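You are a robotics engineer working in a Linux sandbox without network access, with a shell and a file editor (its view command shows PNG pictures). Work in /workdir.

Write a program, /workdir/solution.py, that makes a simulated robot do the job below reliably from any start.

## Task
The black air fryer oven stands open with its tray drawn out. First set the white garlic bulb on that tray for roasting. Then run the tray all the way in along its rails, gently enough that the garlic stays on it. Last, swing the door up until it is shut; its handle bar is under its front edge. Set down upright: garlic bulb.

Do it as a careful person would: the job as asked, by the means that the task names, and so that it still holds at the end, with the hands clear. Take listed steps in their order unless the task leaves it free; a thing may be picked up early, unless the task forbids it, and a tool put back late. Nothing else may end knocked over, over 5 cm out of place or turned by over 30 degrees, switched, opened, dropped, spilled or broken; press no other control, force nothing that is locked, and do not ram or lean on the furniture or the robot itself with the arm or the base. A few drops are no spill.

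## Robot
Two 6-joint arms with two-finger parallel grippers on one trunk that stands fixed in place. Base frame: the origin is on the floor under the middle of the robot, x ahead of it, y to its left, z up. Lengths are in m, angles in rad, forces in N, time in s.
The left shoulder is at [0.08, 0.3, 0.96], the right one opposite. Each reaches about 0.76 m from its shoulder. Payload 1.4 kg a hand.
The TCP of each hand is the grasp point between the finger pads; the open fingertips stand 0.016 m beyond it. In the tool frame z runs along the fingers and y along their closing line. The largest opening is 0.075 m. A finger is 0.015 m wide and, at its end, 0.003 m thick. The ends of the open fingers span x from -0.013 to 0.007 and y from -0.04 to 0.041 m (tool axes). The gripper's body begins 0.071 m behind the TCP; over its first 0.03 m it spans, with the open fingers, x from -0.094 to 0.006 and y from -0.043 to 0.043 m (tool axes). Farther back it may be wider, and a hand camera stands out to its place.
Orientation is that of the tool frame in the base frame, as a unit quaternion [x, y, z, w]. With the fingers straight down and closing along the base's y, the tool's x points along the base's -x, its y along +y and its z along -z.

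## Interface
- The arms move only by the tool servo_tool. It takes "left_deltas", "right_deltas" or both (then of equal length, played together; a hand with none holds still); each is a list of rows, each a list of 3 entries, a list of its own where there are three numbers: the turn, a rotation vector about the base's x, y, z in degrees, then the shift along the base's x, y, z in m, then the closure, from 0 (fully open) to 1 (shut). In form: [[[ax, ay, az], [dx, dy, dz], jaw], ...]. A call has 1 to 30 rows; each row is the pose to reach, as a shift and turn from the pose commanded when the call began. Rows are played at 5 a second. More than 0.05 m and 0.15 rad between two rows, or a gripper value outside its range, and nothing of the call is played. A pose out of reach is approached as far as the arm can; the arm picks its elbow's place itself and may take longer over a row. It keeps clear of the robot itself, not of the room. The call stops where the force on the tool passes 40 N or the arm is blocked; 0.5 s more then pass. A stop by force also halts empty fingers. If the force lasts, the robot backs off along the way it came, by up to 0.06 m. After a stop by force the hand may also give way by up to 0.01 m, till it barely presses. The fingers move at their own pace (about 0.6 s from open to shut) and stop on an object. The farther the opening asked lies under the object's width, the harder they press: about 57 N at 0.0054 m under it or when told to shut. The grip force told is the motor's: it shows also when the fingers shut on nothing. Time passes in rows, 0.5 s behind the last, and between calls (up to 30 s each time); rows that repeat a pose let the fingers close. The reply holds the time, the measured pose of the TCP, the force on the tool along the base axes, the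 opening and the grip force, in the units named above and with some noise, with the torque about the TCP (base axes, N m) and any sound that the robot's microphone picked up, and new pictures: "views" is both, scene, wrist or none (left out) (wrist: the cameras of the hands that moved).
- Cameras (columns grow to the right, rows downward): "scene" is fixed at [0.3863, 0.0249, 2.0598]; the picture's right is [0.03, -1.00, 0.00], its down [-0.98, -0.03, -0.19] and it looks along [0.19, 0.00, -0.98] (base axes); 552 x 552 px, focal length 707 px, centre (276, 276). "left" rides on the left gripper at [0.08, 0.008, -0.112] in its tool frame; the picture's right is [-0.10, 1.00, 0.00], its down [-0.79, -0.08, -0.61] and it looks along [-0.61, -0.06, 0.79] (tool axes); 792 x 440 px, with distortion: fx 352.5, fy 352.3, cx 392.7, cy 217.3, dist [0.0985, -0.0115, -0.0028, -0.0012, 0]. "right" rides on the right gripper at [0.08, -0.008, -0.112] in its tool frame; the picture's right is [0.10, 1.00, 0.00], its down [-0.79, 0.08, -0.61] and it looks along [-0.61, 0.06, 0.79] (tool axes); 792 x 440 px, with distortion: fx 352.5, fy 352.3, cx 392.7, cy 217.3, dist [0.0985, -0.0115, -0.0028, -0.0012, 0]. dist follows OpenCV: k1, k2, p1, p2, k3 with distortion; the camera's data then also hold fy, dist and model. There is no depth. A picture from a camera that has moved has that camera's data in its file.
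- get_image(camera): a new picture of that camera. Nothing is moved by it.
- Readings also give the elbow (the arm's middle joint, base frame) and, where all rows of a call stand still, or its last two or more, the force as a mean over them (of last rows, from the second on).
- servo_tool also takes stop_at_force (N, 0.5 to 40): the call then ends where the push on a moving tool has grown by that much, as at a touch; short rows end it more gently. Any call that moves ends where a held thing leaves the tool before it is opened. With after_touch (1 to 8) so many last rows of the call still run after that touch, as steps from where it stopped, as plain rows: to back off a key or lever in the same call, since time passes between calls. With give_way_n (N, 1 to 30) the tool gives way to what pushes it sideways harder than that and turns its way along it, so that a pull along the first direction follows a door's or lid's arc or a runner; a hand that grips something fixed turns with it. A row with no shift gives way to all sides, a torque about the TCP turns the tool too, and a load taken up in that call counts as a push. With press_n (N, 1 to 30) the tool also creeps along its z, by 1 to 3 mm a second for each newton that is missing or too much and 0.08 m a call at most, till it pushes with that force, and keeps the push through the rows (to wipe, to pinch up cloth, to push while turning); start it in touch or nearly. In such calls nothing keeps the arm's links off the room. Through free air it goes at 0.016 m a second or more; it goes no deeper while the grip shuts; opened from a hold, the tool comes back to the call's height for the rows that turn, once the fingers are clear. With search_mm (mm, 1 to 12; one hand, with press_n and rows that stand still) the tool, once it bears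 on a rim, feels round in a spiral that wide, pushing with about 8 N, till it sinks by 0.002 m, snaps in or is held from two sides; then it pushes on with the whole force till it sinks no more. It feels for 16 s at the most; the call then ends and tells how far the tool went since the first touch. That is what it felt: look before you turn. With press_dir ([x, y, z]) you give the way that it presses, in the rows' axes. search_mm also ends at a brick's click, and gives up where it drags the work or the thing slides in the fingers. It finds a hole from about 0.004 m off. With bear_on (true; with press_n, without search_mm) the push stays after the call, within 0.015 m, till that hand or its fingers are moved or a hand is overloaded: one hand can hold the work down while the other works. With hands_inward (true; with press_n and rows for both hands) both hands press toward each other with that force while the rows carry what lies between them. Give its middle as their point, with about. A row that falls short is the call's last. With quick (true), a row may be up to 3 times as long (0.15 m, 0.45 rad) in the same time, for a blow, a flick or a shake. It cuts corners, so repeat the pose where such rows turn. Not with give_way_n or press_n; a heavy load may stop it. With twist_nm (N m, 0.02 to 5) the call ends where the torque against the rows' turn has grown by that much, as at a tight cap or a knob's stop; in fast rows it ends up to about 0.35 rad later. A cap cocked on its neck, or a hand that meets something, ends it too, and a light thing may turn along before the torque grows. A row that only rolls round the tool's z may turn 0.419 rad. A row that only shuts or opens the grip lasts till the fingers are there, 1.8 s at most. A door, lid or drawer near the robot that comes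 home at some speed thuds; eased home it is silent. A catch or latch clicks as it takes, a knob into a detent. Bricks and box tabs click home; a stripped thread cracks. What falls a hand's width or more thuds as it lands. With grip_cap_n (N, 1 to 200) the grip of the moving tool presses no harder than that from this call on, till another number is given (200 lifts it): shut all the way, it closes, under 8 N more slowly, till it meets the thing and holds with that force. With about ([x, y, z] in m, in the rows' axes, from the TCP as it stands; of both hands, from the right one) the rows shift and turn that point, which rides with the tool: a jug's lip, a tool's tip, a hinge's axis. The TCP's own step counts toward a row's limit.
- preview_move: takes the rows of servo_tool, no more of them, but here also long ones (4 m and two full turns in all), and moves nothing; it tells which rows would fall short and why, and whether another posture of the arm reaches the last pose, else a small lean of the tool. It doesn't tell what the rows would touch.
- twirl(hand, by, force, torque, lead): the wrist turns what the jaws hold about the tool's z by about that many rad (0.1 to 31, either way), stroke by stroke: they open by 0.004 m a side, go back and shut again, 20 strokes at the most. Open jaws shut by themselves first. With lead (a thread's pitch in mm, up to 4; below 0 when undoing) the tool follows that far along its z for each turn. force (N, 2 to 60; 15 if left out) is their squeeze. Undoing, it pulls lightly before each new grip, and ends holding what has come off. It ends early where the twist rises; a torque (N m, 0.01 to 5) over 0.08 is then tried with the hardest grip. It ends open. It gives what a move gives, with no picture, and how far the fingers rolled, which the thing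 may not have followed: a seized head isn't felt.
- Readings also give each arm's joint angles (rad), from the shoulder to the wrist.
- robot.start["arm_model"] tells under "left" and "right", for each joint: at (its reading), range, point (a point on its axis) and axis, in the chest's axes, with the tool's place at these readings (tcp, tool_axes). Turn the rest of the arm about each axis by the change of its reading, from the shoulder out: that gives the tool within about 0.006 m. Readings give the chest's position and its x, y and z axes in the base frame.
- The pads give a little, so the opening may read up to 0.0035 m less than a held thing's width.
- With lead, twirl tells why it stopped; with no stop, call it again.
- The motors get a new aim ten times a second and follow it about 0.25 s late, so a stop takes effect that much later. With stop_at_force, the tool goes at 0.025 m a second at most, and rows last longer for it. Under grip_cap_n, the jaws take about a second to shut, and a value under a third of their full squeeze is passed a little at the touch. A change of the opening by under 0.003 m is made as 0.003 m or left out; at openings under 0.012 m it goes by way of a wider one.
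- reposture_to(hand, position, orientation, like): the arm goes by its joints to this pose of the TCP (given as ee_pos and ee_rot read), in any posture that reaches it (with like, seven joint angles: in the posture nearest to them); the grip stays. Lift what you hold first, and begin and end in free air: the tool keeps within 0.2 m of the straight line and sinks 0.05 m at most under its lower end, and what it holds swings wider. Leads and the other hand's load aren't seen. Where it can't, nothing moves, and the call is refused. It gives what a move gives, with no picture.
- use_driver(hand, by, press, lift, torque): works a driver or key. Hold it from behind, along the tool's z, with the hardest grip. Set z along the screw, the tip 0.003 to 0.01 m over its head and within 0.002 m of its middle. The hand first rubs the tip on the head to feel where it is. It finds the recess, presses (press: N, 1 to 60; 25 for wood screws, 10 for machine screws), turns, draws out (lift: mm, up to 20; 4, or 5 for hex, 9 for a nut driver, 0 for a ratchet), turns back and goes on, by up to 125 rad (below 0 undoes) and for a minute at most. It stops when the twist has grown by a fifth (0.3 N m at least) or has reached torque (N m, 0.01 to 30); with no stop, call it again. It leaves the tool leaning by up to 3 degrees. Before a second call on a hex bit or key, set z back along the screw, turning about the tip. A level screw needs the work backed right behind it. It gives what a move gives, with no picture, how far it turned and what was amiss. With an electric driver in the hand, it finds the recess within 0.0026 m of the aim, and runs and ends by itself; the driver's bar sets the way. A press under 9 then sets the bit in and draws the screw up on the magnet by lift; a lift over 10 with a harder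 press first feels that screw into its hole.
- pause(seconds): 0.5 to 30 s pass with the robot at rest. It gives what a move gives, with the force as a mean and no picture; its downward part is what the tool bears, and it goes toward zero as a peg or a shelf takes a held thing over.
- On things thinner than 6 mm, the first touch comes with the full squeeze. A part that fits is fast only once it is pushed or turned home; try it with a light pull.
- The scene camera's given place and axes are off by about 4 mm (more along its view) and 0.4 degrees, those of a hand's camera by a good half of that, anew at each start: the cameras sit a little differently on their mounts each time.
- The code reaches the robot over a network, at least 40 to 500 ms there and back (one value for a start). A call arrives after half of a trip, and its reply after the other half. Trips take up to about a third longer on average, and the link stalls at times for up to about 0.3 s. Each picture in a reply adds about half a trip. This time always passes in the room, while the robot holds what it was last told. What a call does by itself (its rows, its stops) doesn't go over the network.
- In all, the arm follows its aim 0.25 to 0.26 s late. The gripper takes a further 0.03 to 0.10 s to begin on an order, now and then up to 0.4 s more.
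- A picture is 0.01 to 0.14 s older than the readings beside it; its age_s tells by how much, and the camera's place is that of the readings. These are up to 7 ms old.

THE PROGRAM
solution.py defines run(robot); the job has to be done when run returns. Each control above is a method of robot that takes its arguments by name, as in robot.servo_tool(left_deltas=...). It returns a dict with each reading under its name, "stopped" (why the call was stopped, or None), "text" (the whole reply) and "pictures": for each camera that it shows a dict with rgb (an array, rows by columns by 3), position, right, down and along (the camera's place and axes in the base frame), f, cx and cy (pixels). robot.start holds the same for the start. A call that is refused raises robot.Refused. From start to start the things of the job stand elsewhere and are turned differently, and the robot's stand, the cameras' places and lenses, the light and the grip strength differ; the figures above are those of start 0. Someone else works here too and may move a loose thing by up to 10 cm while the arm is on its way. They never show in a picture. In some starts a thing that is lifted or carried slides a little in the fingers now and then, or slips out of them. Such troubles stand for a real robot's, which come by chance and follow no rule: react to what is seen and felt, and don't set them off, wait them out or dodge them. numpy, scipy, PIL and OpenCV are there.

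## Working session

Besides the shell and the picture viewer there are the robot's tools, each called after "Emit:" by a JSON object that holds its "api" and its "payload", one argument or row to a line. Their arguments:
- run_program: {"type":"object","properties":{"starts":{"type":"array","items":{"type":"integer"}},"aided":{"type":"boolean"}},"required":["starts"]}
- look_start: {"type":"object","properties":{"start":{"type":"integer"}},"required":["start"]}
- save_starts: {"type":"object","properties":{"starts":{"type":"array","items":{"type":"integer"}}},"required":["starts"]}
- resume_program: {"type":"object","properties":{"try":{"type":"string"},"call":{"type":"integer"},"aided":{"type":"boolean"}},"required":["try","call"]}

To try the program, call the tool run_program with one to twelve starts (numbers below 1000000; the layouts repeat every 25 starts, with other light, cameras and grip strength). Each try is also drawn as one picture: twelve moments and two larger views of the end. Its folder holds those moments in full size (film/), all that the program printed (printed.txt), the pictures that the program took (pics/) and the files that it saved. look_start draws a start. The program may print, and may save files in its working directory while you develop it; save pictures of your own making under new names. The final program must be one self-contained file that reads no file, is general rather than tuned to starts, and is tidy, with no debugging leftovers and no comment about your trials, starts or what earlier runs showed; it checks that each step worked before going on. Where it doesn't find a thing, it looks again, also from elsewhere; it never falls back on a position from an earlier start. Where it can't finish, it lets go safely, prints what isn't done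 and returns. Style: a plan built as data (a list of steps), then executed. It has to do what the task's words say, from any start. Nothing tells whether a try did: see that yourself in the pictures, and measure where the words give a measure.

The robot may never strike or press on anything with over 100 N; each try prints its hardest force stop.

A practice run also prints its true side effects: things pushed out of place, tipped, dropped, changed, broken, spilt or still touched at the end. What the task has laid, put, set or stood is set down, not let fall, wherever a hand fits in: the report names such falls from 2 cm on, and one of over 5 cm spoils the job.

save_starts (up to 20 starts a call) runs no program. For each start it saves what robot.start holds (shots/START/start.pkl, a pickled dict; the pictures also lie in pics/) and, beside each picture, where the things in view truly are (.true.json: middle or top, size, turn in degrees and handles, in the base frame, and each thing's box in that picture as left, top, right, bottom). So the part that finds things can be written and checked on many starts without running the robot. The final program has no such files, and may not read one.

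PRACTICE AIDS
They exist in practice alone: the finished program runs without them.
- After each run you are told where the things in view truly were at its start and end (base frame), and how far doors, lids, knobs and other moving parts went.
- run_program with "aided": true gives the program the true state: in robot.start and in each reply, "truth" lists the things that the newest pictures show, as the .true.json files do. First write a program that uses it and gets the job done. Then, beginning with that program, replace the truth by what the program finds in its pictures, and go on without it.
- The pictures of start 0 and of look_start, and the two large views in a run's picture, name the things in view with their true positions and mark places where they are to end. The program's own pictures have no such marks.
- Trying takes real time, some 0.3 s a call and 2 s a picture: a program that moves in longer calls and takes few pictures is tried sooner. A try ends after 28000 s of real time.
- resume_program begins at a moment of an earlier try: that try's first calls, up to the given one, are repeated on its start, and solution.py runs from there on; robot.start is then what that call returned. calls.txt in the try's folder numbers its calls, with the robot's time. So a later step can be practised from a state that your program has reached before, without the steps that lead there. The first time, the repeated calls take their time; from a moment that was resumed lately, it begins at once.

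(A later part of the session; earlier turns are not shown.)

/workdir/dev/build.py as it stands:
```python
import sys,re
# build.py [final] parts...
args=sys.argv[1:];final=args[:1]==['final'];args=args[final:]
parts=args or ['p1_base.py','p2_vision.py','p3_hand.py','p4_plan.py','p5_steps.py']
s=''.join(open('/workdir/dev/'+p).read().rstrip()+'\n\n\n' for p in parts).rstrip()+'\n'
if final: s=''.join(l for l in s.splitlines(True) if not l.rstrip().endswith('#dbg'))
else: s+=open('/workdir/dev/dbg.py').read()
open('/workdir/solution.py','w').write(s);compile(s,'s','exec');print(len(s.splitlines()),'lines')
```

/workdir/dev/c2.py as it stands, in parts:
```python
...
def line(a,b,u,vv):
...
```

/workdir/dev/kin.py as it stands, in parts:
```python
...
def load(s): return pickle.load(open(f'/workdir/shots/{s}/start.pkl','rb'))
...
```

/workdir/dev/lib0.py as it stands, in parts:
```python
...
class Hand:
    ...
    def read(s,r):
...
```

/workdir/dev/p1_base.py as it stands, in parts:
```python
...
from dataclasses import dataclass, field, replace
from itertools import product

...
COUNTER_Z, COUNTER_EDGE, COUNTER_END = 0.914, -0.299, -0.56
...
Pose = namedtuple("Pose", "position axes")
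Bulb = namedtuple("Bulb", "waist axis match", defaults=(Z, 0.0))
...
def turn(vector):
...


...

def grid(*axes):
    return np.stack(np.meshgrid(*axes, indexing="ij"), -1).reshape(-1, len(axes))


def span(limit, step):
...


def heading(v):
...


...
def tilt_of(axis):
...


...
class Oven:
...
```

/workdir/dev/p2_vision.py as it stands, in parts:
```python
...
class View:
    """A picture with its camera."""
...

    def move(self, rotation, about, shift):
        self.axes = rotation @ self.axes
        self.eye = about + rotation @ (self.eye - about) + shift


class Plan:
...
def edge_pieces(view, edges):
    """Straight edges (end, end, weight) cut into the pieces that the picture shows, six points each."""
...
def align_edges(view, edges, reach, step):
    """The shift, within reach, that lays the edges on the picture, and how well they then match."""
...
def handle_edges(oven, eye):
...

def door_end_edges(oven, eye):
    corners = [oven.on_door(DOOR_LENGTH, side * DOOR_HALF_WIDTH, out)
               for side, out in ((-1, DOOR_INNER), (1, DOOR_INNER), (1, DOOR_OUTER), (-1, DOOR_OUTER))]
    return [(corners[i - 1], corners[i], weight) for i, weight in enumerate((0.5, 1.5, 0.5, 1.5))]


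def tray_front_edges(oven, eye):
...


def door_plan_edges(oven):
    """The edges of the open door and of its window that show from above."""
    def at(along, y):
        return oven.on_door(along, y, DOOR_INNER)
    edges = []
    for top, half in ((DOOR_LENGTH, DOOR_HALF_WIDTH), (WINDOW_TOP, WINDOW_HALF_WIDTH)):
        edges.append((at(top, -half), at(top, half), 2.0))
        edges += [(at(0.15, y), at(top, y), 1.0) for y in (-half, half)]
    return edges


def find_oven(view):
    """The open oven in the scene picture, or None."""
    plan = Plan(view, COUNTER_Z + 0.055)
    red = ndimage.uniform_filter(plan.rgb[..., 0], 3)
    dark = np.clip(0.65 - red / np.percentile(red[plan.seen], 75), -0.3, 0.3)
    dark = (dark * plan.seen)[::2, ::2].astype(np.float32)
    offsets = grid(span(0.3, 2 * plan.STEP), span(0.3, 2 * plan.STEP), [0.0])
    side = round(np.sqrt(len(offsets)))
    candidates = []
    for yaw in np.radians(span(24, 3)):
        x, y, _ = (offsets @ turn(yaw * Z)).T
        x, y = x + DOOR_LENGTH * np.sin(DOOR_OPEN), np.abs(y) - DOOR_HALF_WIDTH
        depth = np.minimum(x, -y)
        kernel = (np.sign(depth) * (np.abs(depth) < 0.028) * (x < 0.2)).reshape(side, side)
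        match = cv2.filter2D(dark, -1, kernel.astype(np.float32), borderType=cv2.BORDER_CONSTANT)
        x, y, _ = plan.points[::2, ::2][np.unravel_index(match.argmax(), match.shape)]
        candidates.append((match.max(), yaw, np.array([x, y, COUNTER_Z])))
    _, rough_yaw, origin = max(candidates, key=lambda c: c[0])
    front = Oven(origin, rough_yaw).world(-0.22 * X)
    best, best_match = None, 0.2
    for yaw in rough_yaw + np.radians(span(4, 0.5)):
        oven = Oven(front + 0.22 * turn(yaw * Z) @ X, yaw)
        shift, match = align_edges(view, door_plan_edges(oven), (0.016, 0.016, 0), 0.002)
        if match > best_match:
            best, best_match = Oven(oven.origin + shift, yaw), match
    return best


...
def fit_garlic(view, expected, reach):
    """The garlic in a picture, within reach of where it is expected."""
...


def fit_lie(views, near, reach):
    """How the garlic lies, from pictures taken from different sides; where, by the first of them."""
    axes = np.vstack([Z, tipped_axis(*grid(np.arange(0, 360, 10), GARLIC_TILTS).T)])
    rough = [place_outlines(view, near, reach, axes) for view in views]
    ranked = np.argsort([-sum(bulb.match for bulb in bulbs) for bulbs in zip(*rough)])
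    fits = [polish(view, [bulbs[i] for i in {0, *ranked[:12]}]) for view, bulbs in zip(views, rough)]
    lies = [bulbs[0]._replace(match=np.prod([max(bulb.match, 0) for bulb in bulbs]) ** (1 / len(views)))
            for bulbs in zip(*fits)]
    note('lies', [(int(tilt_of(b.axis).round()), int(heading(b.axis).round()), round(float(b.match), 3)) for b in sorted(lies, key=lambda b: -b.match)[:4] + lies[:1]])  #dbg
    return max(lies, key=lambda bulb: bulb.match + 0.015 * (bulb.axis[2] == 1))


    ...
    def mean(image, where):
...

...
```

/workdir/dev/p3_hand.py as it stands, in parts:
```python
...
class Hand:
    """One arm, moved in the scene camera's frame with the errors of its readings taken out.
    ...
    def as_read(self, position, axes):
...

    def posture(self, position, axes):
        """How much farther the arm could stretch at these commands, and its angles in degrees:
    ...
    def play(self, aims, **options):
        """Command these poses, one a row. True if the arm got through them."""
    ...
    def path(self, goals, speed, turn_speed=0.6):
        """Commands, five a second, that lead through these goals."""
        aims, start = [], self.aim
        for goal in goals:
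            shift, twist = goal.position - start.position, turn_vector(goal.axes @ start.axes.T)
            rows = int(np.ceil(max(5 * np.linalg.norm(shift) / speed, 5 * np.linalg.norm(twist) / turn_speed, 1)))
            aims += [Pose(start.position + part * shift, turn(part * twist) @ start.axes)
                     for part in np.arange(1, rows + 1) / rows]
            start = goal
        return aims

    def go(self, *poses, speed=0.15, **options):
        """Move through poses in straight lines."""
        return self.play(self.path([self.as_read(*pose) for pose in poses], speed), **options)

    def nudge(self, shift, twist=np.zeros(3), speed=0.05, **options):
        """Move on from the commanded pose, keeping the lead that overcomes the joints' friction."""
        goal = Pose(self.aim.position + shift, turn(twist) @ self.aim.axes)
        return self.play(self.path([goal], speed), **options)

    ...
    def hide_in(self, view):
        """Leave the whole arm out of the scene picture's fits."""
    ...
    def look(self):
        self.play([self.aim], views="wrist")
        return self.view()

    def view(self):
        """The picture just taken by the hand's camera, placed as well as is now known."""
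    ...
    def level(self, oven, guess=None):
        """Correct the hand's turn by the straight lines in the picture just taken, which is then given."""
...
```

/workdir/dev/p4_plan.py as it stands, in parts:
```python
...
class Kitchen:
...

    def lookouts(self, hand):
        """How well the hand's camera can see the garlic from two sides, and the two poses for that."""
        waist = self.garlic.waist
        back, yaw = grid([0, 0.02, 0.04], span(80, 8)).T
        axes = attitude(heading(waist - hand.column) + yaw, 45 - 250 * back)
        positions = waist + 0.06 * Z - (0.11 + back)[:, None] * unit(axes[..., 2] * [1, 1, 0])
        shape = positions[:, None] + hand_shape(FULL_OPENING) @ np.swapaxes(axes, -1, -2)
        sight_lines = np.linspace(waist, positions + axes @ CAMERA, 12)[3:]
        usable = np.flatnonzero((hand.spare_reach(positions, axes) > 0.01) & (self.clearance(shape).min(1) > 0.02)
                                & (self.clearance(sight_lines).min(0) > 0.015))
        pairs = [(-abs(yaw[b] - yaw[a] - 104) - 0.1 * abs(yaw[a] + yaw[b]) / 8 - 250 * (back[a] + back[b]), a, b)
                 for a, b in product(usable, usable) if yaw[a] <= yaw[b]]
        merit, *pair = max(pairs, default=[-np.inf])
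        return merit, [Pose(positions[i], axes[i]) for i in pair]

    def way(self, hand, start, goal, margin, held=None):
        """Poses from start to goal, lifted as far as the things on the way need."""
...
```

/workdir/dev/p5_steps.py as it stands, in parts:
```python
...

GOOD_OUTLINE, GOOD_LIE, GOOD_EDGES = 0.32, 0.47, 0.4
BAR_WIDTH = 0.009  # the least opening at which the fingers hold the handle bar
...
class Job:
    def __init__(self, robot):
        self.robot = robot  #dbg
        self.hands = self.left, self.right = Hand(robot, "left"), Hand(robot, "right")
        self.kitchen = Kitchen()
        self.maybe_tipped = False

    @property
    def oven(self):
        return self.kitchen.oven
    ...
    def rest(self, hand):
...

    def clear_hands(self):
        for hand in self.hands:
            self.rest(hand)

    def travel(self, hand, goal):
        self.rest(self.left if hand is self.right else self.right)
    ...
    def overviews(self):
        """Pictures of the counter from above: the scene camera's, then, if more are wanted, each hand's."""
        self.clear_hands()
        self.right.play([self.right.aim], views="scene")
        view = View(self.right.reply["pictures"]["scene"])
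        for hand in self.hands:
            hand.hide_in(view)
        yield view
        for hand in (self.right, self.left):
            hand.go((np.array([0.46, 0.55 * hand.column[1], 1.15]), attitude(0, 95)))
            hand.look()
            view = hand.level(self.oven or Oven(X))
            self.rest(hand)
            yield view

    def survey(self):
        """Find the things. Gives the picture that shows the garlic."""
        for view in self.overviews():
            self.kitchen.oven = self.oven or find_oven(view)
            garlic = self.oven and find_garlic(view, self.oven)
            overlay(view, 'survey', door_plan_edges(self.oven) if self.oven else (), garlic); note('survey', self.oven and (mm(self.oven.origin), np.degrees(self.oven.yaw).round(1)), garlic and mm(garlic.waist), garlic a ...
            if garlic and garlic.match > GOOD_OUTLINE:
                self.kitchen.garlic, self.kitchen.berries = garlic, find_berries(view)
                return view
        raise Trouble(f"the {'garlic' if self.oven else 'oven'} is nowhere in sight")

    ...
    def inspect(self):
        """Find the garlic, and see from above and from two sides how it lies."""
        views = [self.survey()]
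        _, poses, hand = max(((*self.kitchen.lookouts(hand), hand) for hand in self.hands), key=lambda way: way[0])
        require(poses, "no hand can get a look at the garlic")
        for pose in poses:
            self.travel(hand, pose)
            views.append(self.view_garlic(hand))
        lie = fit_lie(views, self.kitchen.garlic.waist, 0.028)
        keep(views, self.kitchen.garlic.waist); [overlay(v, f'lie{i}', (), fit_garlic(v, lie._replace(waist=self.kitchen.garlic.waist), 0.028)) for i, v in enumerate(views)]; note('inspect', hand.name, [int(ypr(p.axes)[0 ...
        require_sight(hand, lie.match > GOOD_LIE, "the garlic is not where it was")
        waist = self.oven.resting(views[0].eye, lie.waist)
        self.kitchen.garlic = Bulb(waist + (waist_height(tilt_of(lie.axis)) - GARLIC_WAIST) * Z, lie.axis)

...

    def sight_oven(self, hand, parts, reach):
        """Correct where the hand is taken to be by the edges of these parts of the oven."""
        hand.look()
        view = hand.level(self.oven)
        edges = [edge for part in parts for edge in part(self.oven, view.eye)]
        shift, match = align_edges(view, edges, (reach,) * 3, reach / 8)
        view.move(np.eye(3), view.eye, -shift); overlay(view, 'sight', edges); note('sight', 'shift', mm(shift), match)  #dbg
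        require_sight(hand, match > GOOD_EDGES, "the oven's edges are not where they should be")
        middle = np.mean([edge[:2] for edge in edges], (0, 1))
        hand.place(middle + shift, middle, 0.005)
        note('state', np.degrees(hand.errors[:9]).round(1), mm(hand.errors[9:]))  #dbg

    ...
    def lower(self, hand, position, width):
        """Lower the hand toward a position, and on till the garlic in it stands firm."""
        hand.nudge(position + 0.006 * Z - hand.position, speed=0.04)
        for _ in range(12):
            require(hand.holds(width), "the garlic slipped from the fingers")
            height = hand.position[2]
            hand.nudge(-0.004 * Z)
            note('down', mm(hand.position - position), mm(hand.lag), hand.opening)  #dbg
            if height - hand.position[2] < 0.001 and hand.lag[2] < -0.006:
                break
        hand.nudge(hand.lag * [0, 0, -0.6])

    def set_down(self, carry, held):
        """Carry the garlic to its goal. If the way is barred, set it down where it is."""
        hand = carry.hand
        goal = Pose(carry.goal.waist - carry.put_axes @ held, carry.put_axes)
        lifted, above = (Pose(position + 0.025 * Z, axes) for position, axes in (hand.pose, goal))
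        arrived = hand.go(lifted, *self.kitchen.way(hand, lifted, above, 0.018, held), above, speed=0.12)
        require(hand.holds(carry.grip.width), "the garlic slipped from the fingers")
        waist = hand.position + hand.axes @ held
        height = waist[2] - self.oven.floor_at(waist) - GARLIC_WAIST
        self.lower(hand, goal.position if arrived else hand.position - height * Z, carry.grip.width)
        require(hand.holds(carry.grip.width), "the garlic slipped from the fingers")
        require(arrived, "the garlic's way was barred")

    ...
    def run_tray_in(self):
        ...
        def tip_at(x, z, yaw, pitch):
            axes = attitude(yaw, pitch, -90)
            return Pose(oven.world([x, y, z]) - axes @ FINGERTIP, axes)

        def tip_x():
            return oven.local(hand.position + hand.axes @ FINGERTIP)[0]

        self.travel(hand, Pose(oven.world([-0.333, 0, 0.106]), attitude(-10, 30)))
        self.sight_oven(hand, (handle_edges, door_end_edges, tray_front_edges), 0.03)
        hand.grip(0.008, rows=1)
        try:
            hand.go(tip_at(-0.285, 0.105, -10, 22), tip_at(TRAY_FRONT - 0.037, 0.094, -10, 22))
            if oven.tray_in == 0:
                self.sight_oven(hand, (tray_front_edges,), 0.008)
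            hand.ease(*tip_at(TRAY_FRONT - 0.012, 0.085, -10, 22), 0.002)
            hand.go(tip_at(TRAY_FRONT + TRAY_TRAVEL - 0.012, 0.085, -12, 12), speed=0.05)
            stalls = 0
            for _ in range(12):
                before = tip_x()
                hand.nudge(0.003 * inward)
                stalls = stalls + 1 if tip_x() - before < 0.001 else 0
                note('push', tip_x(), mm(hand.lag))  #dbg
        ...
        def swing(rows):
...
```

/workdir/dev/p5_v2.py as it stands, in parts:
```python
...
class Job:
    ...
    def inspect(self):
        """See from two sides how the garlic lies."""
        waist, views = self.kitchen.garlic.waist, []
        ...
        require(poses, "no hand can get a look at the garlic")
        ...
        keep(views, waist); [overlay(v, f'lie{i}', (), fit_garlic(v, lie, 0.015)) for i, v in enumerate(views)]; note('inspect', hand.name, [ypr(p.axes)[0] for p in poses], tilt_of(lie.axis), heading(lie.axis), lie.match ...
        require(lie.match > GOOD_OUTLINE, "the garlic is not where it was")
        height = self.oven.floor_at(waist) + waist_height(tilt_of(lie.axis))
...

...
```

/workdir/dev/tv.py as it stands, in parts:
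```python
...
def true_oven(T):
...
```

View /workdir/pics/z.png

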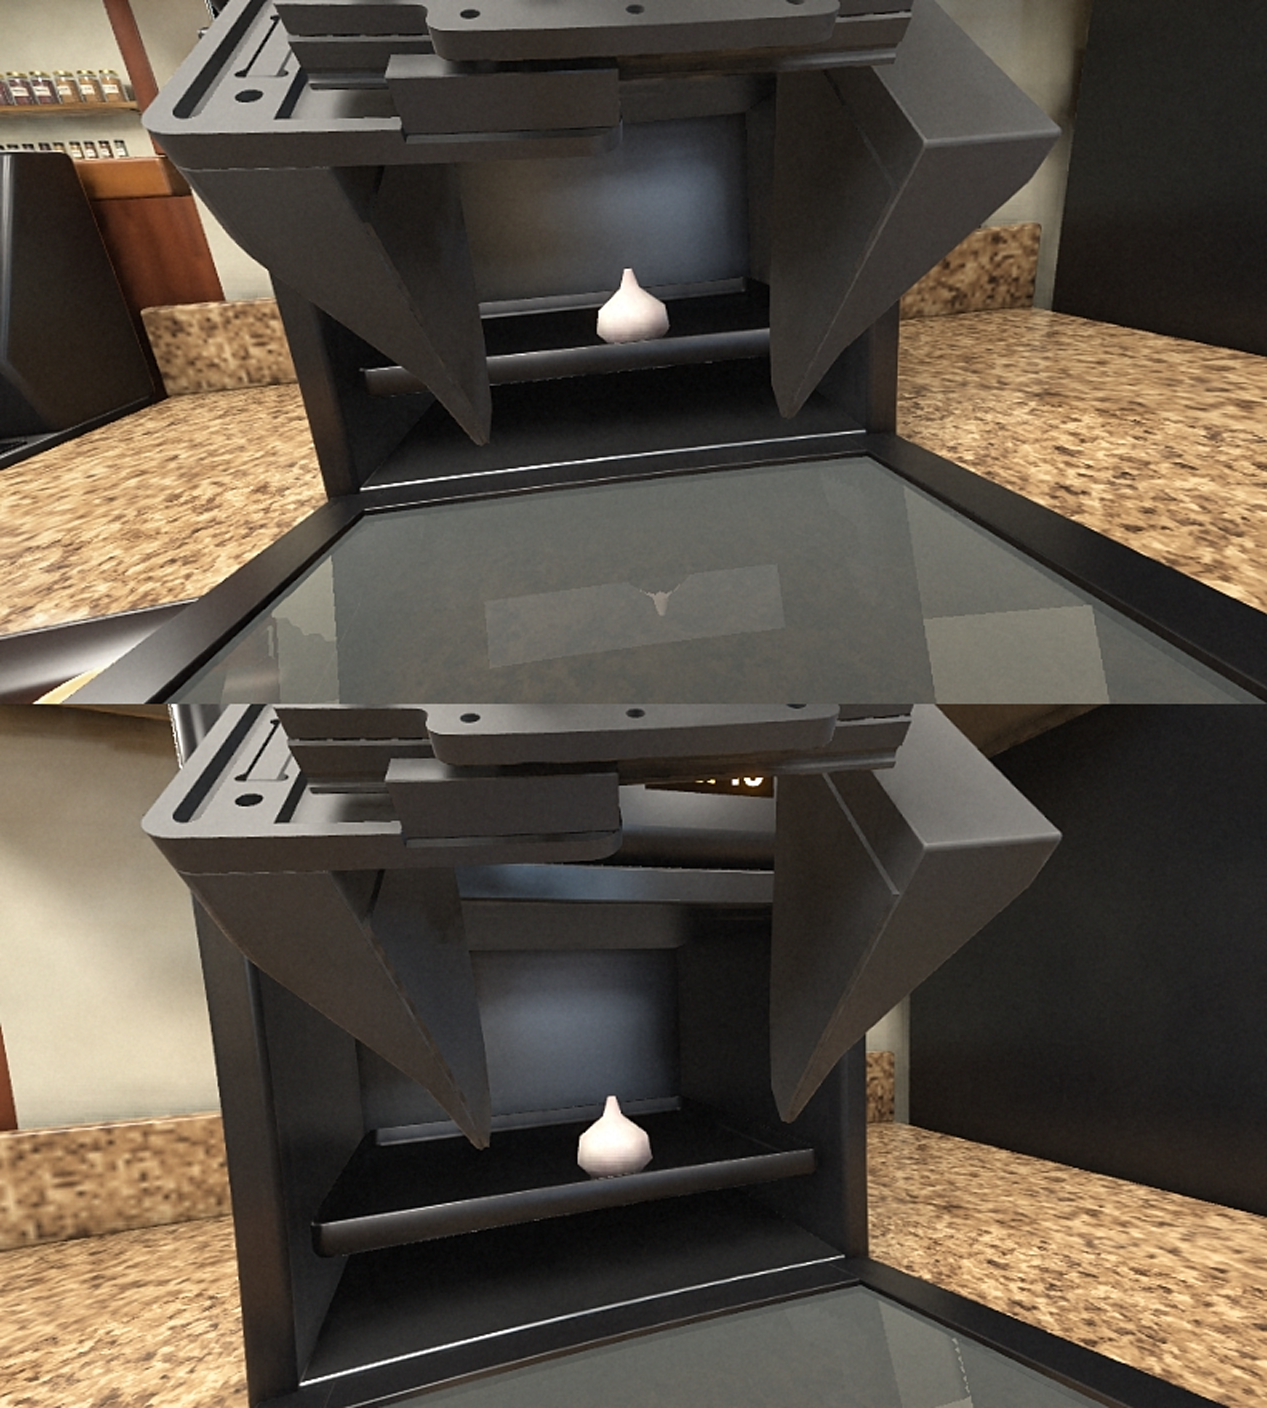

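```bash
cd /workdir/dev; cat > t16.py <<'E'
import pickle,glob,numpy as np
rows=[]
for f in sorted(glob.glob('../runs/01[4-9]*/log.pkl')+glob.glob('../runs/02*/log.pkl')):
    try: L=pickle.load(open(f,'rb'))
    except Exception as e: continue
    for i in range(2,len(L)):
        n,kw,r=L[i]
        for h in ('left','right'):
            k=h+'_deltas'
            if k in kw and kw.get('views')=='wrist' and k in L[i-1][1]:
                d=np.array(r[h+'_ee_pos'])-L[i-1][2][h+'_ee_pos']
                rows.append((np.linalg.norm(d)*1000,f[8:19],i,h,(d*1000).round(1).tolist(),r[h+'_joint angles'],len(L[i-1][1][k]),round(L[i-1][2]['time']-L[i-2][2]['time'],1)))
rows.sort(reverse=True)
print(len(rows),np.percentile([r[0] for r in rows],[50,75,90,95,99]))
for r in rows[:25]: print(round(r[0],1),*r[1:])
E
python3 t16.py
```

```text
814 [0.2236068  0.45825757 0.91651514 1.2328828  5.42923523]
17.5 021_start19 196 right [1.6, 17.4, -1.4] [0.663, 0.782, 0.0, 0.96, 0.604, 2.3, 0.604] 13 3.6
12.8 021_start19 168 right [4.4, 12.0, -1.2] [0.663, 0.778, 0.0, 0.965, 0.593, 2.299, 0.602] 13 3.6
9.9 022_start37 71 left [-1.7, 0.4, -9.7] [0.298, 0.667, 0.0, 0.511, 1.061, 1.74, 0.255] 20 4.9
9.8 021_start19 112 right [2.0, 9.5, -1.0] [0.665, 0.787, 0.0, 0.942, 0.623, 2.302, 0.613] 13 3.5
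8.9 021_start19 84 right [-0.5, 8.9, -0.1] [0.665, 0.789, 0.0, 0.934, 0.637, 2.3, 0.609] 13 3.5
7.9 021_start19 126 right [-0.3, 7.9, -0.1] [0.661, 0.784, 0.0, 0.948, 0.625, 2.297, 0.6] 13 3.6
7.3 021_start19 140 right [0.9, 7.2, -0.2] [0.663, 0.775, 0.0, 0.96, 0.62, 2.295, 0.602] 13 3.7
6.8 016_start37 69 left [-1.0, 0.2, -6.7] [0.309, 0.661, 0.0, 0.623, 0.955, 1.772, 0.209] 24 5.7
5.5 022_start37 49 left [0.7, -0.6, 5.4] [0.518, 0.623, 0.0, 0.747, 0.988, 2.15, 0.661] 12 3.6
5.1 021_start19 98 right [-0.1, 5.1, 0.1] [0.66, 0.778, 0.0, 0.951, 0.632, 2.293, 0.604] 13 3.6
4.2 016_start39 68 left [0.6, -0.5, 4.1] [0.281, 0.742, 0.0, 0.496, 1.087, 1.782, 0.222] 23 5.3
3.0 017_start32 150 left [-0.5, 0.2, -3.0] [0.314, 0.74, 0.0, 0.518, 1.075, 1.81, 0.251] 24 5.7
2.7 018_start19 51 right [-1.8, -0.4, -2.0] [0.379, 0.855, 0.0, 0.567, 1.021, 2.129, 0.606] 12 3.3
2.4 017_start44 14 right [-0.3, 0.0, -2.4] [0.082, 0.881, 0.0, 0.672, 0.684, 1.311, -0.236] 12 3.7
2.3 021_start19 182 right [0.3, 2.3, 0.2] [0.667, 0.787, 0.0, 0.941, 0.628, 2.306, 0.604] 13 3.6
2.3 021_start19 154 right [1.2, 1.9, -0.4] [0.663, 0.791, 0.0, 0.937, 0.625, 2.302, 0.613] 13 3.7
2.0 016_start37 46 left [-1.9, 0.3, -0.4] [0.054, 0.588, 0.0, 0.735, 0.988, 1.07, -0.332] 12 3.7
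1.8 017_start44 44 right [-0.5, 0.5, -1.7] [0.204, 0.778, 0.0, 1.028, 0.148, 1.62, 0.0] 12 4.2
1.8 016_start26 43 left [0.4, -0.5, 1.7] [0.822, 0.796, 0.0, 1.159, 0.019, 1.758, 0.145] 6 2.8
1.8 016_start29 26 left [0.6, 0.0, 1.7] [0.023, 0.651, 0.0, 0.681, 1.014, 1.293, -0.284] 12 3.4
1.8 016_start32 99 left [0.8, -0.2, -1.6] [0.161, 0.637, 0.0, 0.731, 0.942, 1.419, -0.079] 12 3.7
1.8 016_start36 109 left [-1.4, -1.1, -0.2] [1.009, 0.579, 0.0, 1.257, 0.48, 2.189, 0.552] 12 4.1
1.7 021_start19 5 right [-1.0, -0.3, -1.4] [0.265, 0.014, 0.0, 1.138, 1.471, 1.546, 0.264] 8 2.3
1.7 016_start27 73 left [0.1, 0.0, 1.7] [0.286, 0.747, 0.0, 0.492, 1.103, 1.749, 0.178] 24 5.7
1.7 014_start34 28 left [0.6, -1.2, 1.0] [0.899, 0.588, 0.0, 1.283, 0.349, 2.061, 0.346] 12 4.0
```

```bash
cd /workdir; cat > solution.py <<'E'
import numpy as np, cv2
def run(robot):
    print(robot.start['time'], robot.start['left_ee_pos'], robot.start['left_joint angles'])
    for i in range(14):
        if i < 8:
            r = robot.get_image(camera='left')
        else:
            r = robot.servo_tool(left_deltas=[[[0,0,0],[0,0,0],0.0]], views='wrist')
        p = r['pictures']['left']
        g = p['rgb'].astype(float).min(2)[100:330, 330:470]
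        ys, xs = np.nonzero(g > 190)
        print(r.get('time'), r.get('left_ee_pos'), r.get('left_joint angles'), r.get('left_wrist_force'), p['age_s'], np.round(p['position'],4), round(ys.mean(),1), round(xs.mean(),1))
E
```

```text
(no output)
```

Emit:
{"api": "resume_program", "payload": {
  "try": "022_start37",
  "call": 70
}}

```text
start 37: the program ran to its end; ended at 153 s after 14 calls; force stops 0; side effects: none; picture: runs/023_start37/film.png
truly, at the start (base frame, m): garlic bulb middle [0.659, -0.124, 0.943], turned 3.0 degrees; air fryer oven tray top [0.745, 0.17, 0.993], turned -90.0 degrees; air fryer oven tray middle [0.745, 0.17, 0.993], slid to 0.17 (shut 0.0, open 0.17); air fryer oven door middle [0.642, 0.17, 0.948], turned to 81.8 degrees (shut 0.0, open 88.0); hulled strawberry middle [0.567, -0.28, 0.932], turned -180.0 degrees; fruit tartlet middle [0.53, 0.4, 0.933]; snack tray middle [0.585, 0.43, 0.925], turned -176.0 degrees; fruit tartlet middle [0.6, 0.43, 0.933]; fruit tartlet middle [0.63, 0.351, 0.932]; fruit tartlet middle [0.63, 0.51, 0.933]; can drawer middle [0.744, -0.11, 0.746], slid to 0.0 (shut 0.0, open 0.432)
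truly, at the end (base frame, m): garlic bulb middle [0.839, 0.151, 1.023], turned 27.0 degrees; air fryer oven tray middle [0.915, 0.17, 0.993], slid to 0.0 (shut 0.0, open 0.17); air fryer oven door middle [0.642, 0.17, 0.948], turned to 81.9 degrees (shut 0.0, open 88.0); fruit tartlet middle [0.63, 0.351, 0.932]; air fryer oven dial middle [0.769, 0.26, 1.245], turned to 0.0 degrees (shut 0.0, open 270.0); hulled strawberry middle [0.567, -0.28, 0.932], turned -180.0 degrees; fruit tartlet middle [0.53, 0.4, 0.933]; fruit tartlet middle [0.6, 0.43, 0.933]; snack tray middle [0.585, 0.43, 0.925], turned -176.0 degrees; air fryer oven middle [0.925, 0.17, 1.109], turned -90.0 degrees; fruit tartlet middle [0.63, 0.51, 0.933]
truly, parts that move: air fryer oven tray slides from 0 (shut) to 170 (open) mm: 170 at the start, -0 to 170 on the way, 0 at the end; air fryer oven door turns from 0 (shut) to 88 (open) degrees: 81.8 at the start, 81.8 to 81.9 on the way, 81.9 at the end; can drawer slides from 0 (shut) to 432 (open) mm: 0 at the start, 0 to 0 on the way, 0 at the end; air fryer oven dial turns from 0 (shut) to 270 (open) degrees: 0 at the start, 0 to 0 on the way, 0 at the end; utensil top drawer slides from 0 (shut) to 432 (open) mm: 0 at the start, 0 to 0 on the way, 0 at the end
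142.1 [0.5909, 0.155, 1.1449] [0.298, 0.658, 0.0, 0.501, 1.045, 1.74, 0.255]
None None None None 0.043 [0.4527 0.1643 1.1459] 108.4 74.3
None None None None 0.045 [0.4533 0.164  1.1436] 136.4 73.9
None None None None 0.019 [0.452  0.1645 1.1392] 125.2 74.0
None None None None 0.041 [0.452  0.1642 1.1399] 100.0 72.3
None None None None 0.019 [0.4521 0.1641 1.1399] 86.3 67.8
None None None None 0.048 [0.4524 0.1644 1.1403] 76.6 68.4
None None None None 0.036 [0.4524 0.1644 1.1402] 76.1 68.0
None None None None 0.027 [0.4524 0.1643 1.1402] 76.0 68.2
147.1 [0.5897, 0.1548, 1.1347] [0.298, 0.668, 0.0, 0.508, 1.063, 1.74, 0.255] [-8.9, 4.3, -7.0] 0.043 [0.4524 0.1643 1.1401] 76.7 68.5
148.3 [0.5897, 0.1548, 1.1346] [0.298, 0.668, 0.0, 0.508, 1.063, 1.74, 0.255] [-9.0, 3.8, -8.7] 0.019 [0.4525 0.1643 1.14  ] 76.4 68.4
149.5 [0.5897, 0.1547, 1.1345] [0.298, 0.668, 0.0, 0.508, 1.063, 1.74, 0.255] [-8.7, 3.6, -7.2] 0.049 [0.4525 0.1642 1.14  ] 76.6 68.8
150.7 [0.5897, 0.1547, 1.1344] [0.298, 0.668, 0.0, 0.508, 1.063, 1.74, 0.255] [-9.9, 2.8, -7.1] 0.045 [0.4525 0.1642 1.1399] 75.9 68.5
151.9 [0.5897, 0.1547, 1.1344] [0.298, 0.668, 0.0, 0.508, 1.063, 1.74, 0.255] [-9.5, 3.0, -7.1] 0.03 [0.4525 0.1642 1.1398] 76.2 69.0
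153.1 [0.5897, 0.1546, 1.1343] [0.298, 0.67, 0.0, 0.508, 1.063, 1.74, 0.255] [-9.3, 2.7, -7.8] 0.016 [0.4525 0.1642 1.1398] 76.6 69.1
```

```bash
cd /workdir/dev; cat > t17.py <<'E'
from tv import *
import glob
fs=sorted(glob.glob('../runs/023_start37/pics/*left.png'))
g=[np.log(np.asarray(Image.open(f),np.float32)[...,:3].mean(2)+20) for f in fs]
print(len(fs))
for a,b in zip(g,g[1:]):
    d=ndimage.gaussian_filter(a-b,2);d-=np.median(d)
    print(np.percentile(np.abs(d),[50,90,97]).round(4),np.abs(d).mean().round(4),np.median(a-b).round(4))
a=g[-1]
for s in (1,2,4):
    d=ndimage.gaussian_filter(a-np.roll(g[-2],s,0),2);d-=np.median(d);print(s,np.percentile(np.abs(d),[50,90,97]).round(4),np.abs(d).mean().round(4))
E
python3 t17.py
```

```text
14
[0.0769 0.6874 1.1009] 0.22 -0.0783
[0.0315 0.362  0.7414] 0.1199 0.0465
[0.0715 0.6783 1.0811] 0.2128 -0.0112
[0.0714 0.6613 1.035 ] 0.2096 -0.0157
[0.0405 0.3696 0.7254] 0.1257 0.0586
[0.0063 0.0195 0.0306] 0.0088 -0.0696
[0.0057 0.018  0.0277] 0.008 -0.0091
[0.0067 0.0206 0.0319] 0.0093 0.0476
[0.0064 0.0199 0.0313] 0.009 -0.0241
[0.0062 0.0195 0.0308] 0.0088 0.0125
[0.0065 0.0199 0.031 ] 0.009 -0.0746
[0.006  0.0191 0.0297] 0.0086 0.0175
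[0.0062 0.0197 0.0311] 0.0089 0.0369
1 [0.0116 0.0546 0.1105] 0.0227
2 [0.017  0.1105 0.2245] 0.0423
4 [0.0281 0.2161 0.423 ] 0.0789
```

```bash
cd /workdir/dev; cat > t18.py <<'E'
from tv import *
import glob,re
from multiprocessing import Pool
def note(*a): pass
def load(f):
    ds,waist=pickle.load(open(f,'rb'));vs=[]
    for d in ds:
        v=View.__new__(View);v.__dict__.update(d);v.rgb=v.rgb.astype(np.float32);v.grey=np.log(v.rgb.mean(2)+20);v.free=v.free.astype(np.float32);vs.append(v)
    return vs,waist
def job(f):
    n=int(f[-7:-4]);line=[l for l in open(f[:-11]+'notes.txt') if l.startswith(f'[{n}] inspect')]
    if not line: return
    m=re.search(r'\] (\S+) (\S+) (\S+) .*\[\((.*)\)\]',line[0][5:])
    if not m or float(m[3])>0.58: return
    vs,w=load(f);lie=fit_lie(vs,w,0.028)
    return f[8:],round(float(lie.match),3),int(tilt_of(lie.axis)),[round(float(fit_garlic(v,Bulb(w,lie.axis),0.028).match),2) for v in vs],m[4],(w*1000).round()
with Pool(6) as p:
    for r in p.map(job,sorted(glob.glob('../runs/01[4-9]*/lie_*.pkl')+glob.glob('../runs/02*/lie_*.pkl'))):
        if r: print(*r)
E
OMP_NUM_THREADS=1 python3 t18.py; nproc
```

```text
2multiprocessing.pool.RemoteTraceback: 
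"""
Traceback (most recent call last):
  File "/workdir/dev/t18.py", line 15, in job
    vs,w=load(f);lie=fit_lie(vs,w,0.028)
                     ~~~~~~~^^^^^^^^^^^^
  File "<string>", line 450, in fit_lie
NameError: name 'note' is not defined. Did you mean: 'None'?
"""

The above exception was the direct cause of the following exception:

Traceback (most recent call last):
  File "/workdir/dev/t18.py", line 18, in <module>
    for r in p.map(job,sorted(glob.glob('../runs/01[4-9]*/lie_*.pkl')+glob.glob('../runs/02*/lie_*.pkl'))):
             ~~~~~^^^^^^^^^^^^^^^^^^^^^^^^^^^^^^^^^^^^^^^^^^^^^^^^^^^^^^^^^^^^^^^^^^^^^^^^^^^^^^^^^^^^^^^^
NameError: name 'note' is not defined
```

```bash
cd /workdir/dev; sed -i '2i def note(*a): pass' tv.py; sed -i 's/Pool(6)/Pool(2)/' t18.py; OMP_NUM_THREADS=1 python3 t18.py
```

```text
014_start25/lie_040.pkl 0.452 0 [0.64, 0.32] [0.522, -0.027, 0.943], 0 [520. -25. 935.]
014_start29/lie_023.pkl 0.553 0 [0.51, 0.6] [0.579, -0.167, 0.943], 0 [ 578. -163.  935.]
014_start38/lie_011.pkl 0.498 0 [0.61, 0.41] [0.528, -0.202, 0.943], 0 [ 529. -207.  935.]
014_start38/lie_033.pkl 0.492 0 [0.59, 0.41] [0.625, -0.039, 1.023], 0 [ 629.  -36. 1015.]
016_start32/lie_024.pkl 0.422 0 [0.68, 0.66, 0.17] [0.637, -0.194, 0.943], 0 [ 567. -150.  935.]
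016_start32/lie_071.pkl 0.576 0 [0.69, 0.66, 0.42] [0.551, -0.139, 0.943], 0 [ 553. -144.  935.]
016_start32/lie_101.pkl 0.579 0 [0.46, 0.65, 0.65] [0.709, 0.159, 1.023], 0 [ 710.  155. 1014.]
016_start38/lie_025.pkl 0.56 0 [0.64, 0.62, 0.45] [0.627, -0.04, 1.023], 0 [ 626.  -44. 1014.]
016_start39/lie_049.pkl 0.574 0 [0.51, 0.64, 0.58] [0.692, 0.164, 1.023], 0 [ 688.  162. 1014.]
017_start28/lie_011.pkl 0.58 0 [0.72, 0.63, 0.43] [0.558, -0.124, 0.943], 0 [ 561. -127.  935.]
017_start32/lie_043.pkl 0.566 0 [0.69, 0.66, 0.4] [0.551, -0.142, 0.943], 0 [ 554. -146.  935.]
017_start32/lie_129.pkl 0.54 0 [0.51, 0.67, 0.47] [0.69, 0.16, 1.023], 0 [ 691.  156. 1014.]
017_start38/lie_032.pkl 0.484 0 [0.6, 0.51, 0.37] [0.639, -0.042, 1.023], 0 [ 638.  -46. 1014.]
017_start41/lie_057.pkl 0.568 0 [0.6, 0.67, 0.45] [0.66, 0.119, 1.023], 0 [ 653.  112. 1014.]
021_start13/lie_022.pkl 0.525 0 [0.67, 0.59, 0.36] [0.528, -0.202, 0.943], 0 [ 525. -181.  935.]
021_start13/lie_050.pkl 0.573 0 [0.7, 0.62, 0.43] [0.461, -0.271, 0.943], 0 [ 458. -274.  935.]
021_start13/lie_071.pkl 0.354 0 [0.57, 0.5, 0.16] [0.637, -0.053, 1.023], 0 [ 634.  -56. 1014.]
021_start13/lie_077.pkl 0.5 0 [0.58, 0.63, 0.35] [0.637, -0.053, 1.023], 0 [ 634.  -56. 1014.]
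021_start13/lie_089.pkl 0.454 0 [0.58, 0.61, 0.27] [0.637, -0.053, 1.023], 0 [ 634.  -56. 1014.]
021_start13/lie_095.pkl 0.432 59 [0.47, 0.47, 0.36] [0.637, -0.053, 1.023], 0 [ 634.  -56. 1014.]
021_start13/lie_101.pkl 0.487 0 [0.58, 0.6, 0.34] [0.637, -0.053, 1.023], 0 [ 634.  -56. 1014.]
021_start19/lie_086.pkl 0.552 0 [0.7, 0.49, 0.5] [0.737, -0.044, 0.943], 0 [725. -42. 935.]
021_start19/lie_114.pkl 0.574 0 [0.7, 0.47, 0.58] [0.737, -0.044, 0.943], 0 [725. -42. 935.]
021_start19/lie_156.pkl 0.575 0 [0.7, 0.48, 0.57] [0.737, -0.044, 0.943], 0 [725. -42. 935.]
021_start19/lie_170.pkl 0.58 0 [0.7, 0.49, 0.57] [0.737, -0.044, 0.943], 0 [725. -42. 935.]
021_start19/lie_184.pkl 0.57 0 [0.7, 0.48, 0.56] [0.737, -0.044, 0.943], 0 [725. -42. 935.]
021_start19/lie_198.pkl 0.563 0 [0.7, 0.5, 0.51] [0.737, -0.044, 0.943], 0 [725. -42. 935.]
021_start2/lie_050.pkl 0.579 0 [0.73, 0.64, 0.41] [0.541, -0.174, 0.943], 0 [ 536. -160.  935.]
022_start13/lie_036.pkl 0.486 0 [0.59, 0.48, 0.41] [0.632, -0.033, 1.023], 0 [ 630.  -37. 1014.]
022_start32/lie_052.pkl 0.573 0 [0.69, 0.63, 0.43] [0.557, -0.147, 0.943], 0 [ 559. -152.  935.]
022_start32/lie_078.pkl 0.558 0 [0.5, 0.67, 0.52] [0.689, 0.161, 1.023], 0 [ 691.  157. 1014.]
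```

```bash
cd /workdir/dev; cp p3_hand.py p3_v4.py; cp p5_steps.py p5_v5.py; cp p2_vision.py p2_v1.py; python3 - <<'E'
def sub(f,a,b,n=1):
    s=open(f).read();assert s.count(a)==n,(f,a,s.count(a));open(f,'w').write(s.replace(a,b))
# --- hand
sub('p3_hand.py','''            rows = int(np.ceil(max(5 * np.linalg.norm(shift) / speed, 5 * np.linalg.norm(twist) / turn_speed, 1)))
''','''            unfold = np.radians(self.posture(*goal)[1][1] - self.posture(*start)[1][1])
            seconds = max(np.linalg.norm(shift) / speed, max(np.linalg.norm(twist), 1.5 * abs(unfold)) / turn_speed)
            rows = int(np.ceil(max(5 * seconds, 1)))
''')
sub('p3_hand.py','''    def go(self, *poses, speed=0.15, **options):
        """Move through poses in straight lines."""
        return self.play(self.path([self.as_read(*pose) for pose in poses], speed), **options)
''','''    def go(self, *poses, speed=0.15):
        """Move through poses in straight lines; start, corners and stop are rounded off, lest the arm swing."""
        aims = self.path([self.as_read(*pose) for pose in poses], speed)
        aims = [self.aim] * 2 + aims + aims[-1:] * 2
        return self.play(map(mean_pose, zip(aims, aims[1:], aims[2:])))
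''')
sub('p3_hand.py','''    def nudge(self, shift, twist=np.zeros(3), speed=0.05, **options):''','''    def nudge(self, shift, twist=np.zeros(3), speed=0.05):''')
sub('p3_hand.py','''        return self.play(self.path([goal], speed), **options)''','''        return self.play(self.path([goal], speed))''')
sub('p3_hand.py','''        self.play([self.aim], views="wrist")
        return self.view()
''','''        """A picture that agrees with the one before it: the readings don't show when the hand still swings."""
        views = []
        while len(views) < 2 or (len(views) < 7 and not views[-1].agrees_with(views[-2])):
            self.play([self.aim], views="wrist")
            views.append(self.view())
        if len(views) > 2: note('SWINGS', len(views))  #dbg
        return views[-1]
''')
sub('p1_base.py','''def grid(*axes):''','''def mean_pose(poses):
    positions, axes = zip(*poses)
    return Pose(np.mean(positions, 0), Rotation.from_matrix(np.array(axes)).mean().as_matrix())


def grid(*axes):''')
# --- vision
sub('p2_vision.py','''    def move(self, rotation, about, shift):''','''    def agrees_with(self, other):
        change = ndimage.gaussian_filter(self.grey - other.grey, 2)
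        note('agree', np.abs(change - np.median(change)).mean())  #dbg
        return np.abs(change - np.median(change)).mean() < 0.035

    def move(self, rotation, about, shift):''')
sub('p2_vision.py','''def door_plan_edges(oven):''','''def front_edges(oven, eye):
    return handle_edges(oven, eye) + door_end_edges(oven) + tray_front_edges(oven, eye)


def door_plan_edges(oven):''')
sub('p2_vision.py','def door_end_edges(oven, eye):','def door_end_edges(oven):')
sub('p2_vision.py','''    best, best_match = None, 0.2
    for yaw in rough_yaw + np.radians(span(4, 0.5)):
        oven = Oven(front + 0.22 * turn(yaw * Z) @ X, yaw)
        shift, match = align_edges(view, door_plan_edges(oven), (0.016, 0.016, 0), 0.002)
        if match > best_match:
            best, best_match = Oven(oven.origin + shift, yaw), match
    return best
''','''    guesses = [Oven(front + 0.22 * turn(yaw * Z) @ X, yaw) for yaw in rough_yaw + np.radians(span(4, 0.5))]
    return best_oven(view, guesses, door_plan_edges, 0.016)


def find_oven_from_front(view):
    """The open oven in a picture from a hand's camera, or None."""
    guesses = map(Oven, grid(np.arange(0.6, 1.0, 0.06), span(0.42, 0.06), [COUNTER_Z]))
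    return best_oven(view, guesses, lambda oven: door_plan_edges(oven) + front_edges(oven, view.eye), 0.034)
''')
sub('p2_vision.py','''def find_oven(view):
    """The open oven in the scene picture, or None."""
''','''def best_oven(view, guesses, edges_of, reach):
    """Of these guesses, each shifted within reach, the one whose edges show best; None if none shows well."""
    best, best_match = None, 0.47
    for oven in guesses:
        edges = edges_of(oven)
        if edge_pieces(view, edges)[2].sum() > 0.4 * sum(weight for *_, weight in edges):
            shift, match = align_edges(view, edges, (reach, reach, 0), reach / 8)
            if match > best_match:
                best, best_match = replace(oven, origin=oven.origin + shift), match
    return best


def find_oven_from_above(view):
    """The open oven in the scene picture, or None."""
''')
sub('p2_vision.py','''    lies = [bulbs[0]._replace(match=np.prod([max(bulb.match, 0) for bulb in bulbs]) ** (1 / len(views)))
            for bulbs in zip(*fits)]
    note('lies', [(int(tilt_of(b.axis).round()), int(heading(b.axis).round()), round(float(b.match), 3)) for b in sorted(lies, key=lambda b: -b.match)[:4] + lies[:1]])  #dbg
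    return max(lies, key=lambda bulb: bulb.match + 0.015 * (bulb.axis[2] == 1))
''','''
    def merit(bulbs):
        return np.cbrt(np.prod([max(bulb.match, 0) for bulb in bulbs])) + 0.015 * (bulbs[0].axis[2] == 1)

    note('lies', [(int(tilt_of(b[0].axis).round()), int(heading(b[0].axis).round()), round(float(merit(b)), 3)) for b in sorted(zip(*fits), key=merit)[:-4:-1]])  #dbg
    best = max(zip(*fits), key=merit)
    return best[0]._replace(match=min(bulb.match for bulb in best))
''')
sub('p2_vision.py','''"""How the garlic lies, from pictures taken from different sides; where, by the first of them."""''','''"""How the garlic lies, from three pictures; its place is by the first of them, its match by the worst."""''')
# --- plan
sub('p4_plan.py','def lookouts(self, hand):','def lookouts(self, hand, spread):')
sub('p4_plan.py','''from two sides, and the two poses for that."""''','''from two sides so far apart (degrees), and the two poses."""''')
sub('p4_plan.py','yaw[a] - 104)','yaw[a] - spread)')
# --- steps
sub('p1_base.py','from itertools import product','from itertools import cycle, product')
sub('p5_steps.py','GOOD_OUTLINE, GOOD_LIE, GOOD_EDGES = 0.32, 0.47, 0.4','GOOD_OUTLINE, GOOD_EDGES = 0.32, 0.4')
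sub('p5_steps.py','lie.match > GOOD_LIE','lie.match > GOOD_OUTLINE')
sub('p5_steps.py','''        self.maybe_tipped = False

''','''        self.maybe_tipped = False
        self.spreads = cycle((104, 88, 64))

''')
sub('p5_steps.py','''        views = [self.survey()]
        _, poses, hand = max(((*self.kitchen.lookouts(hand), hand) for hand in self.hands), key=lambda way: way[0])
''','''        views, spread = [self.survey()], next(self.spreads)
        _, poses, hand = max(((*self.kitchen.lookouts(hand, spread), hand) for hand in self.hands),
                             key=lambda lookout: lookout[0])
''')
sub('p5_steps.py','''        """Pictures of the counter from above: the scene camera's, then, if more are wanted, each hand's."""''','''        """Pictures of the counter, each with its way to find the oven: the scene camera's, then each hand's."""''')
sub('p5_steps.py','''            hand.hide_in(view)
        yield view
''','''            hand.hide_in(view)
        yield view, find_oven_from_above
''')
sub('p5_steps.py','''            self.rest(hand)
            yield view
''','''            self.rest(hand)
            yield view, find_oven_from_front
''')
sub('p5_steps.py','for view in self.overviews():','for view, find_oven in self.overviews():')
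sub('p5_steps.py','''    def sight_oven(self, hand, parts, reach):
        """Correct where the hand is taken to be by the edges of these parts of the oven."""''','''    def sight_oven(self, hand, edges_of, reach):
        """Correct where the hand is taken to be by some of the oven's edges."""''')
sub('p5_steps.py','edges = [edge for part in parts for edge in part(self.oven, view.eye)]','edges = edges_of(self.oven, view.eye)')
sub('p5_steps.py','(handle_edges, door_end_edges, tray_front_edges)','front_edges',2)
sub('p5_steps.py','(tray_front_edges,)','tray_front_edges')
sub('p5_steps.py','lifted, above, 0.018, held)','lifted, above, 0.028, held)')
sub('p5_steps.py','''            for _ in range(12):
                before = tip_x()''','''            for _ in range(20):
                before = tip_x()''')
E
python3 build.py; cat > t14.py <<'E'
from tv import *
import glob
exec(open('p3_hand.py').read())
class Rb: pass
for s in (13,19,2):
    L=pickle.load(open(f'../runs/021_start{s}/log.pkl','rb'))
    rb=Rb();rb.start=L[0][2];o=true_oven(rb.start['truth'])
    h=Hand(rb,'right')
    i=[i for i,l in enumerate(L) if 'right' in l[2].get('pictures',{}) and i>0][0]
    h.reply=L[i][2]
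    v=h.level(Oven(X))
    t=time.time();f=find_oven_from_front(v);print(s,f and (f.origin-o.origin)*1000,time.time()-t)
er=[]
for f in sorted(glob.glob('/workdir/shots/*/start.pkl')):
    st=pickle.load(open(f,'rb'));v=View(st['pictures']['scene']);ov=find_oven_from_above(v)
    o=true_oven(json.load(open(f[:-9]+'pics/000_scene.true.json'))['things'])
    er.append(np.r_[(ov.origin-o.origin)[:2]*1000,np.degrees(ov.yaw)] if ov else [999]*3)
print(np.abs(er).max(0),np.std(er,0))
E
python3 t14.py
```

```text
1388 lines
13 [0.57 5.5  0.  ] 4.390377759933472
19 [1.73 7.11 0.  ] 4.3286213874816895
2 [ 2.07 -1.7   0.  ] 3.7392561435699463
[11.     15.9198  0.5   ] [4.8909 6.4827 0.37  ]
```

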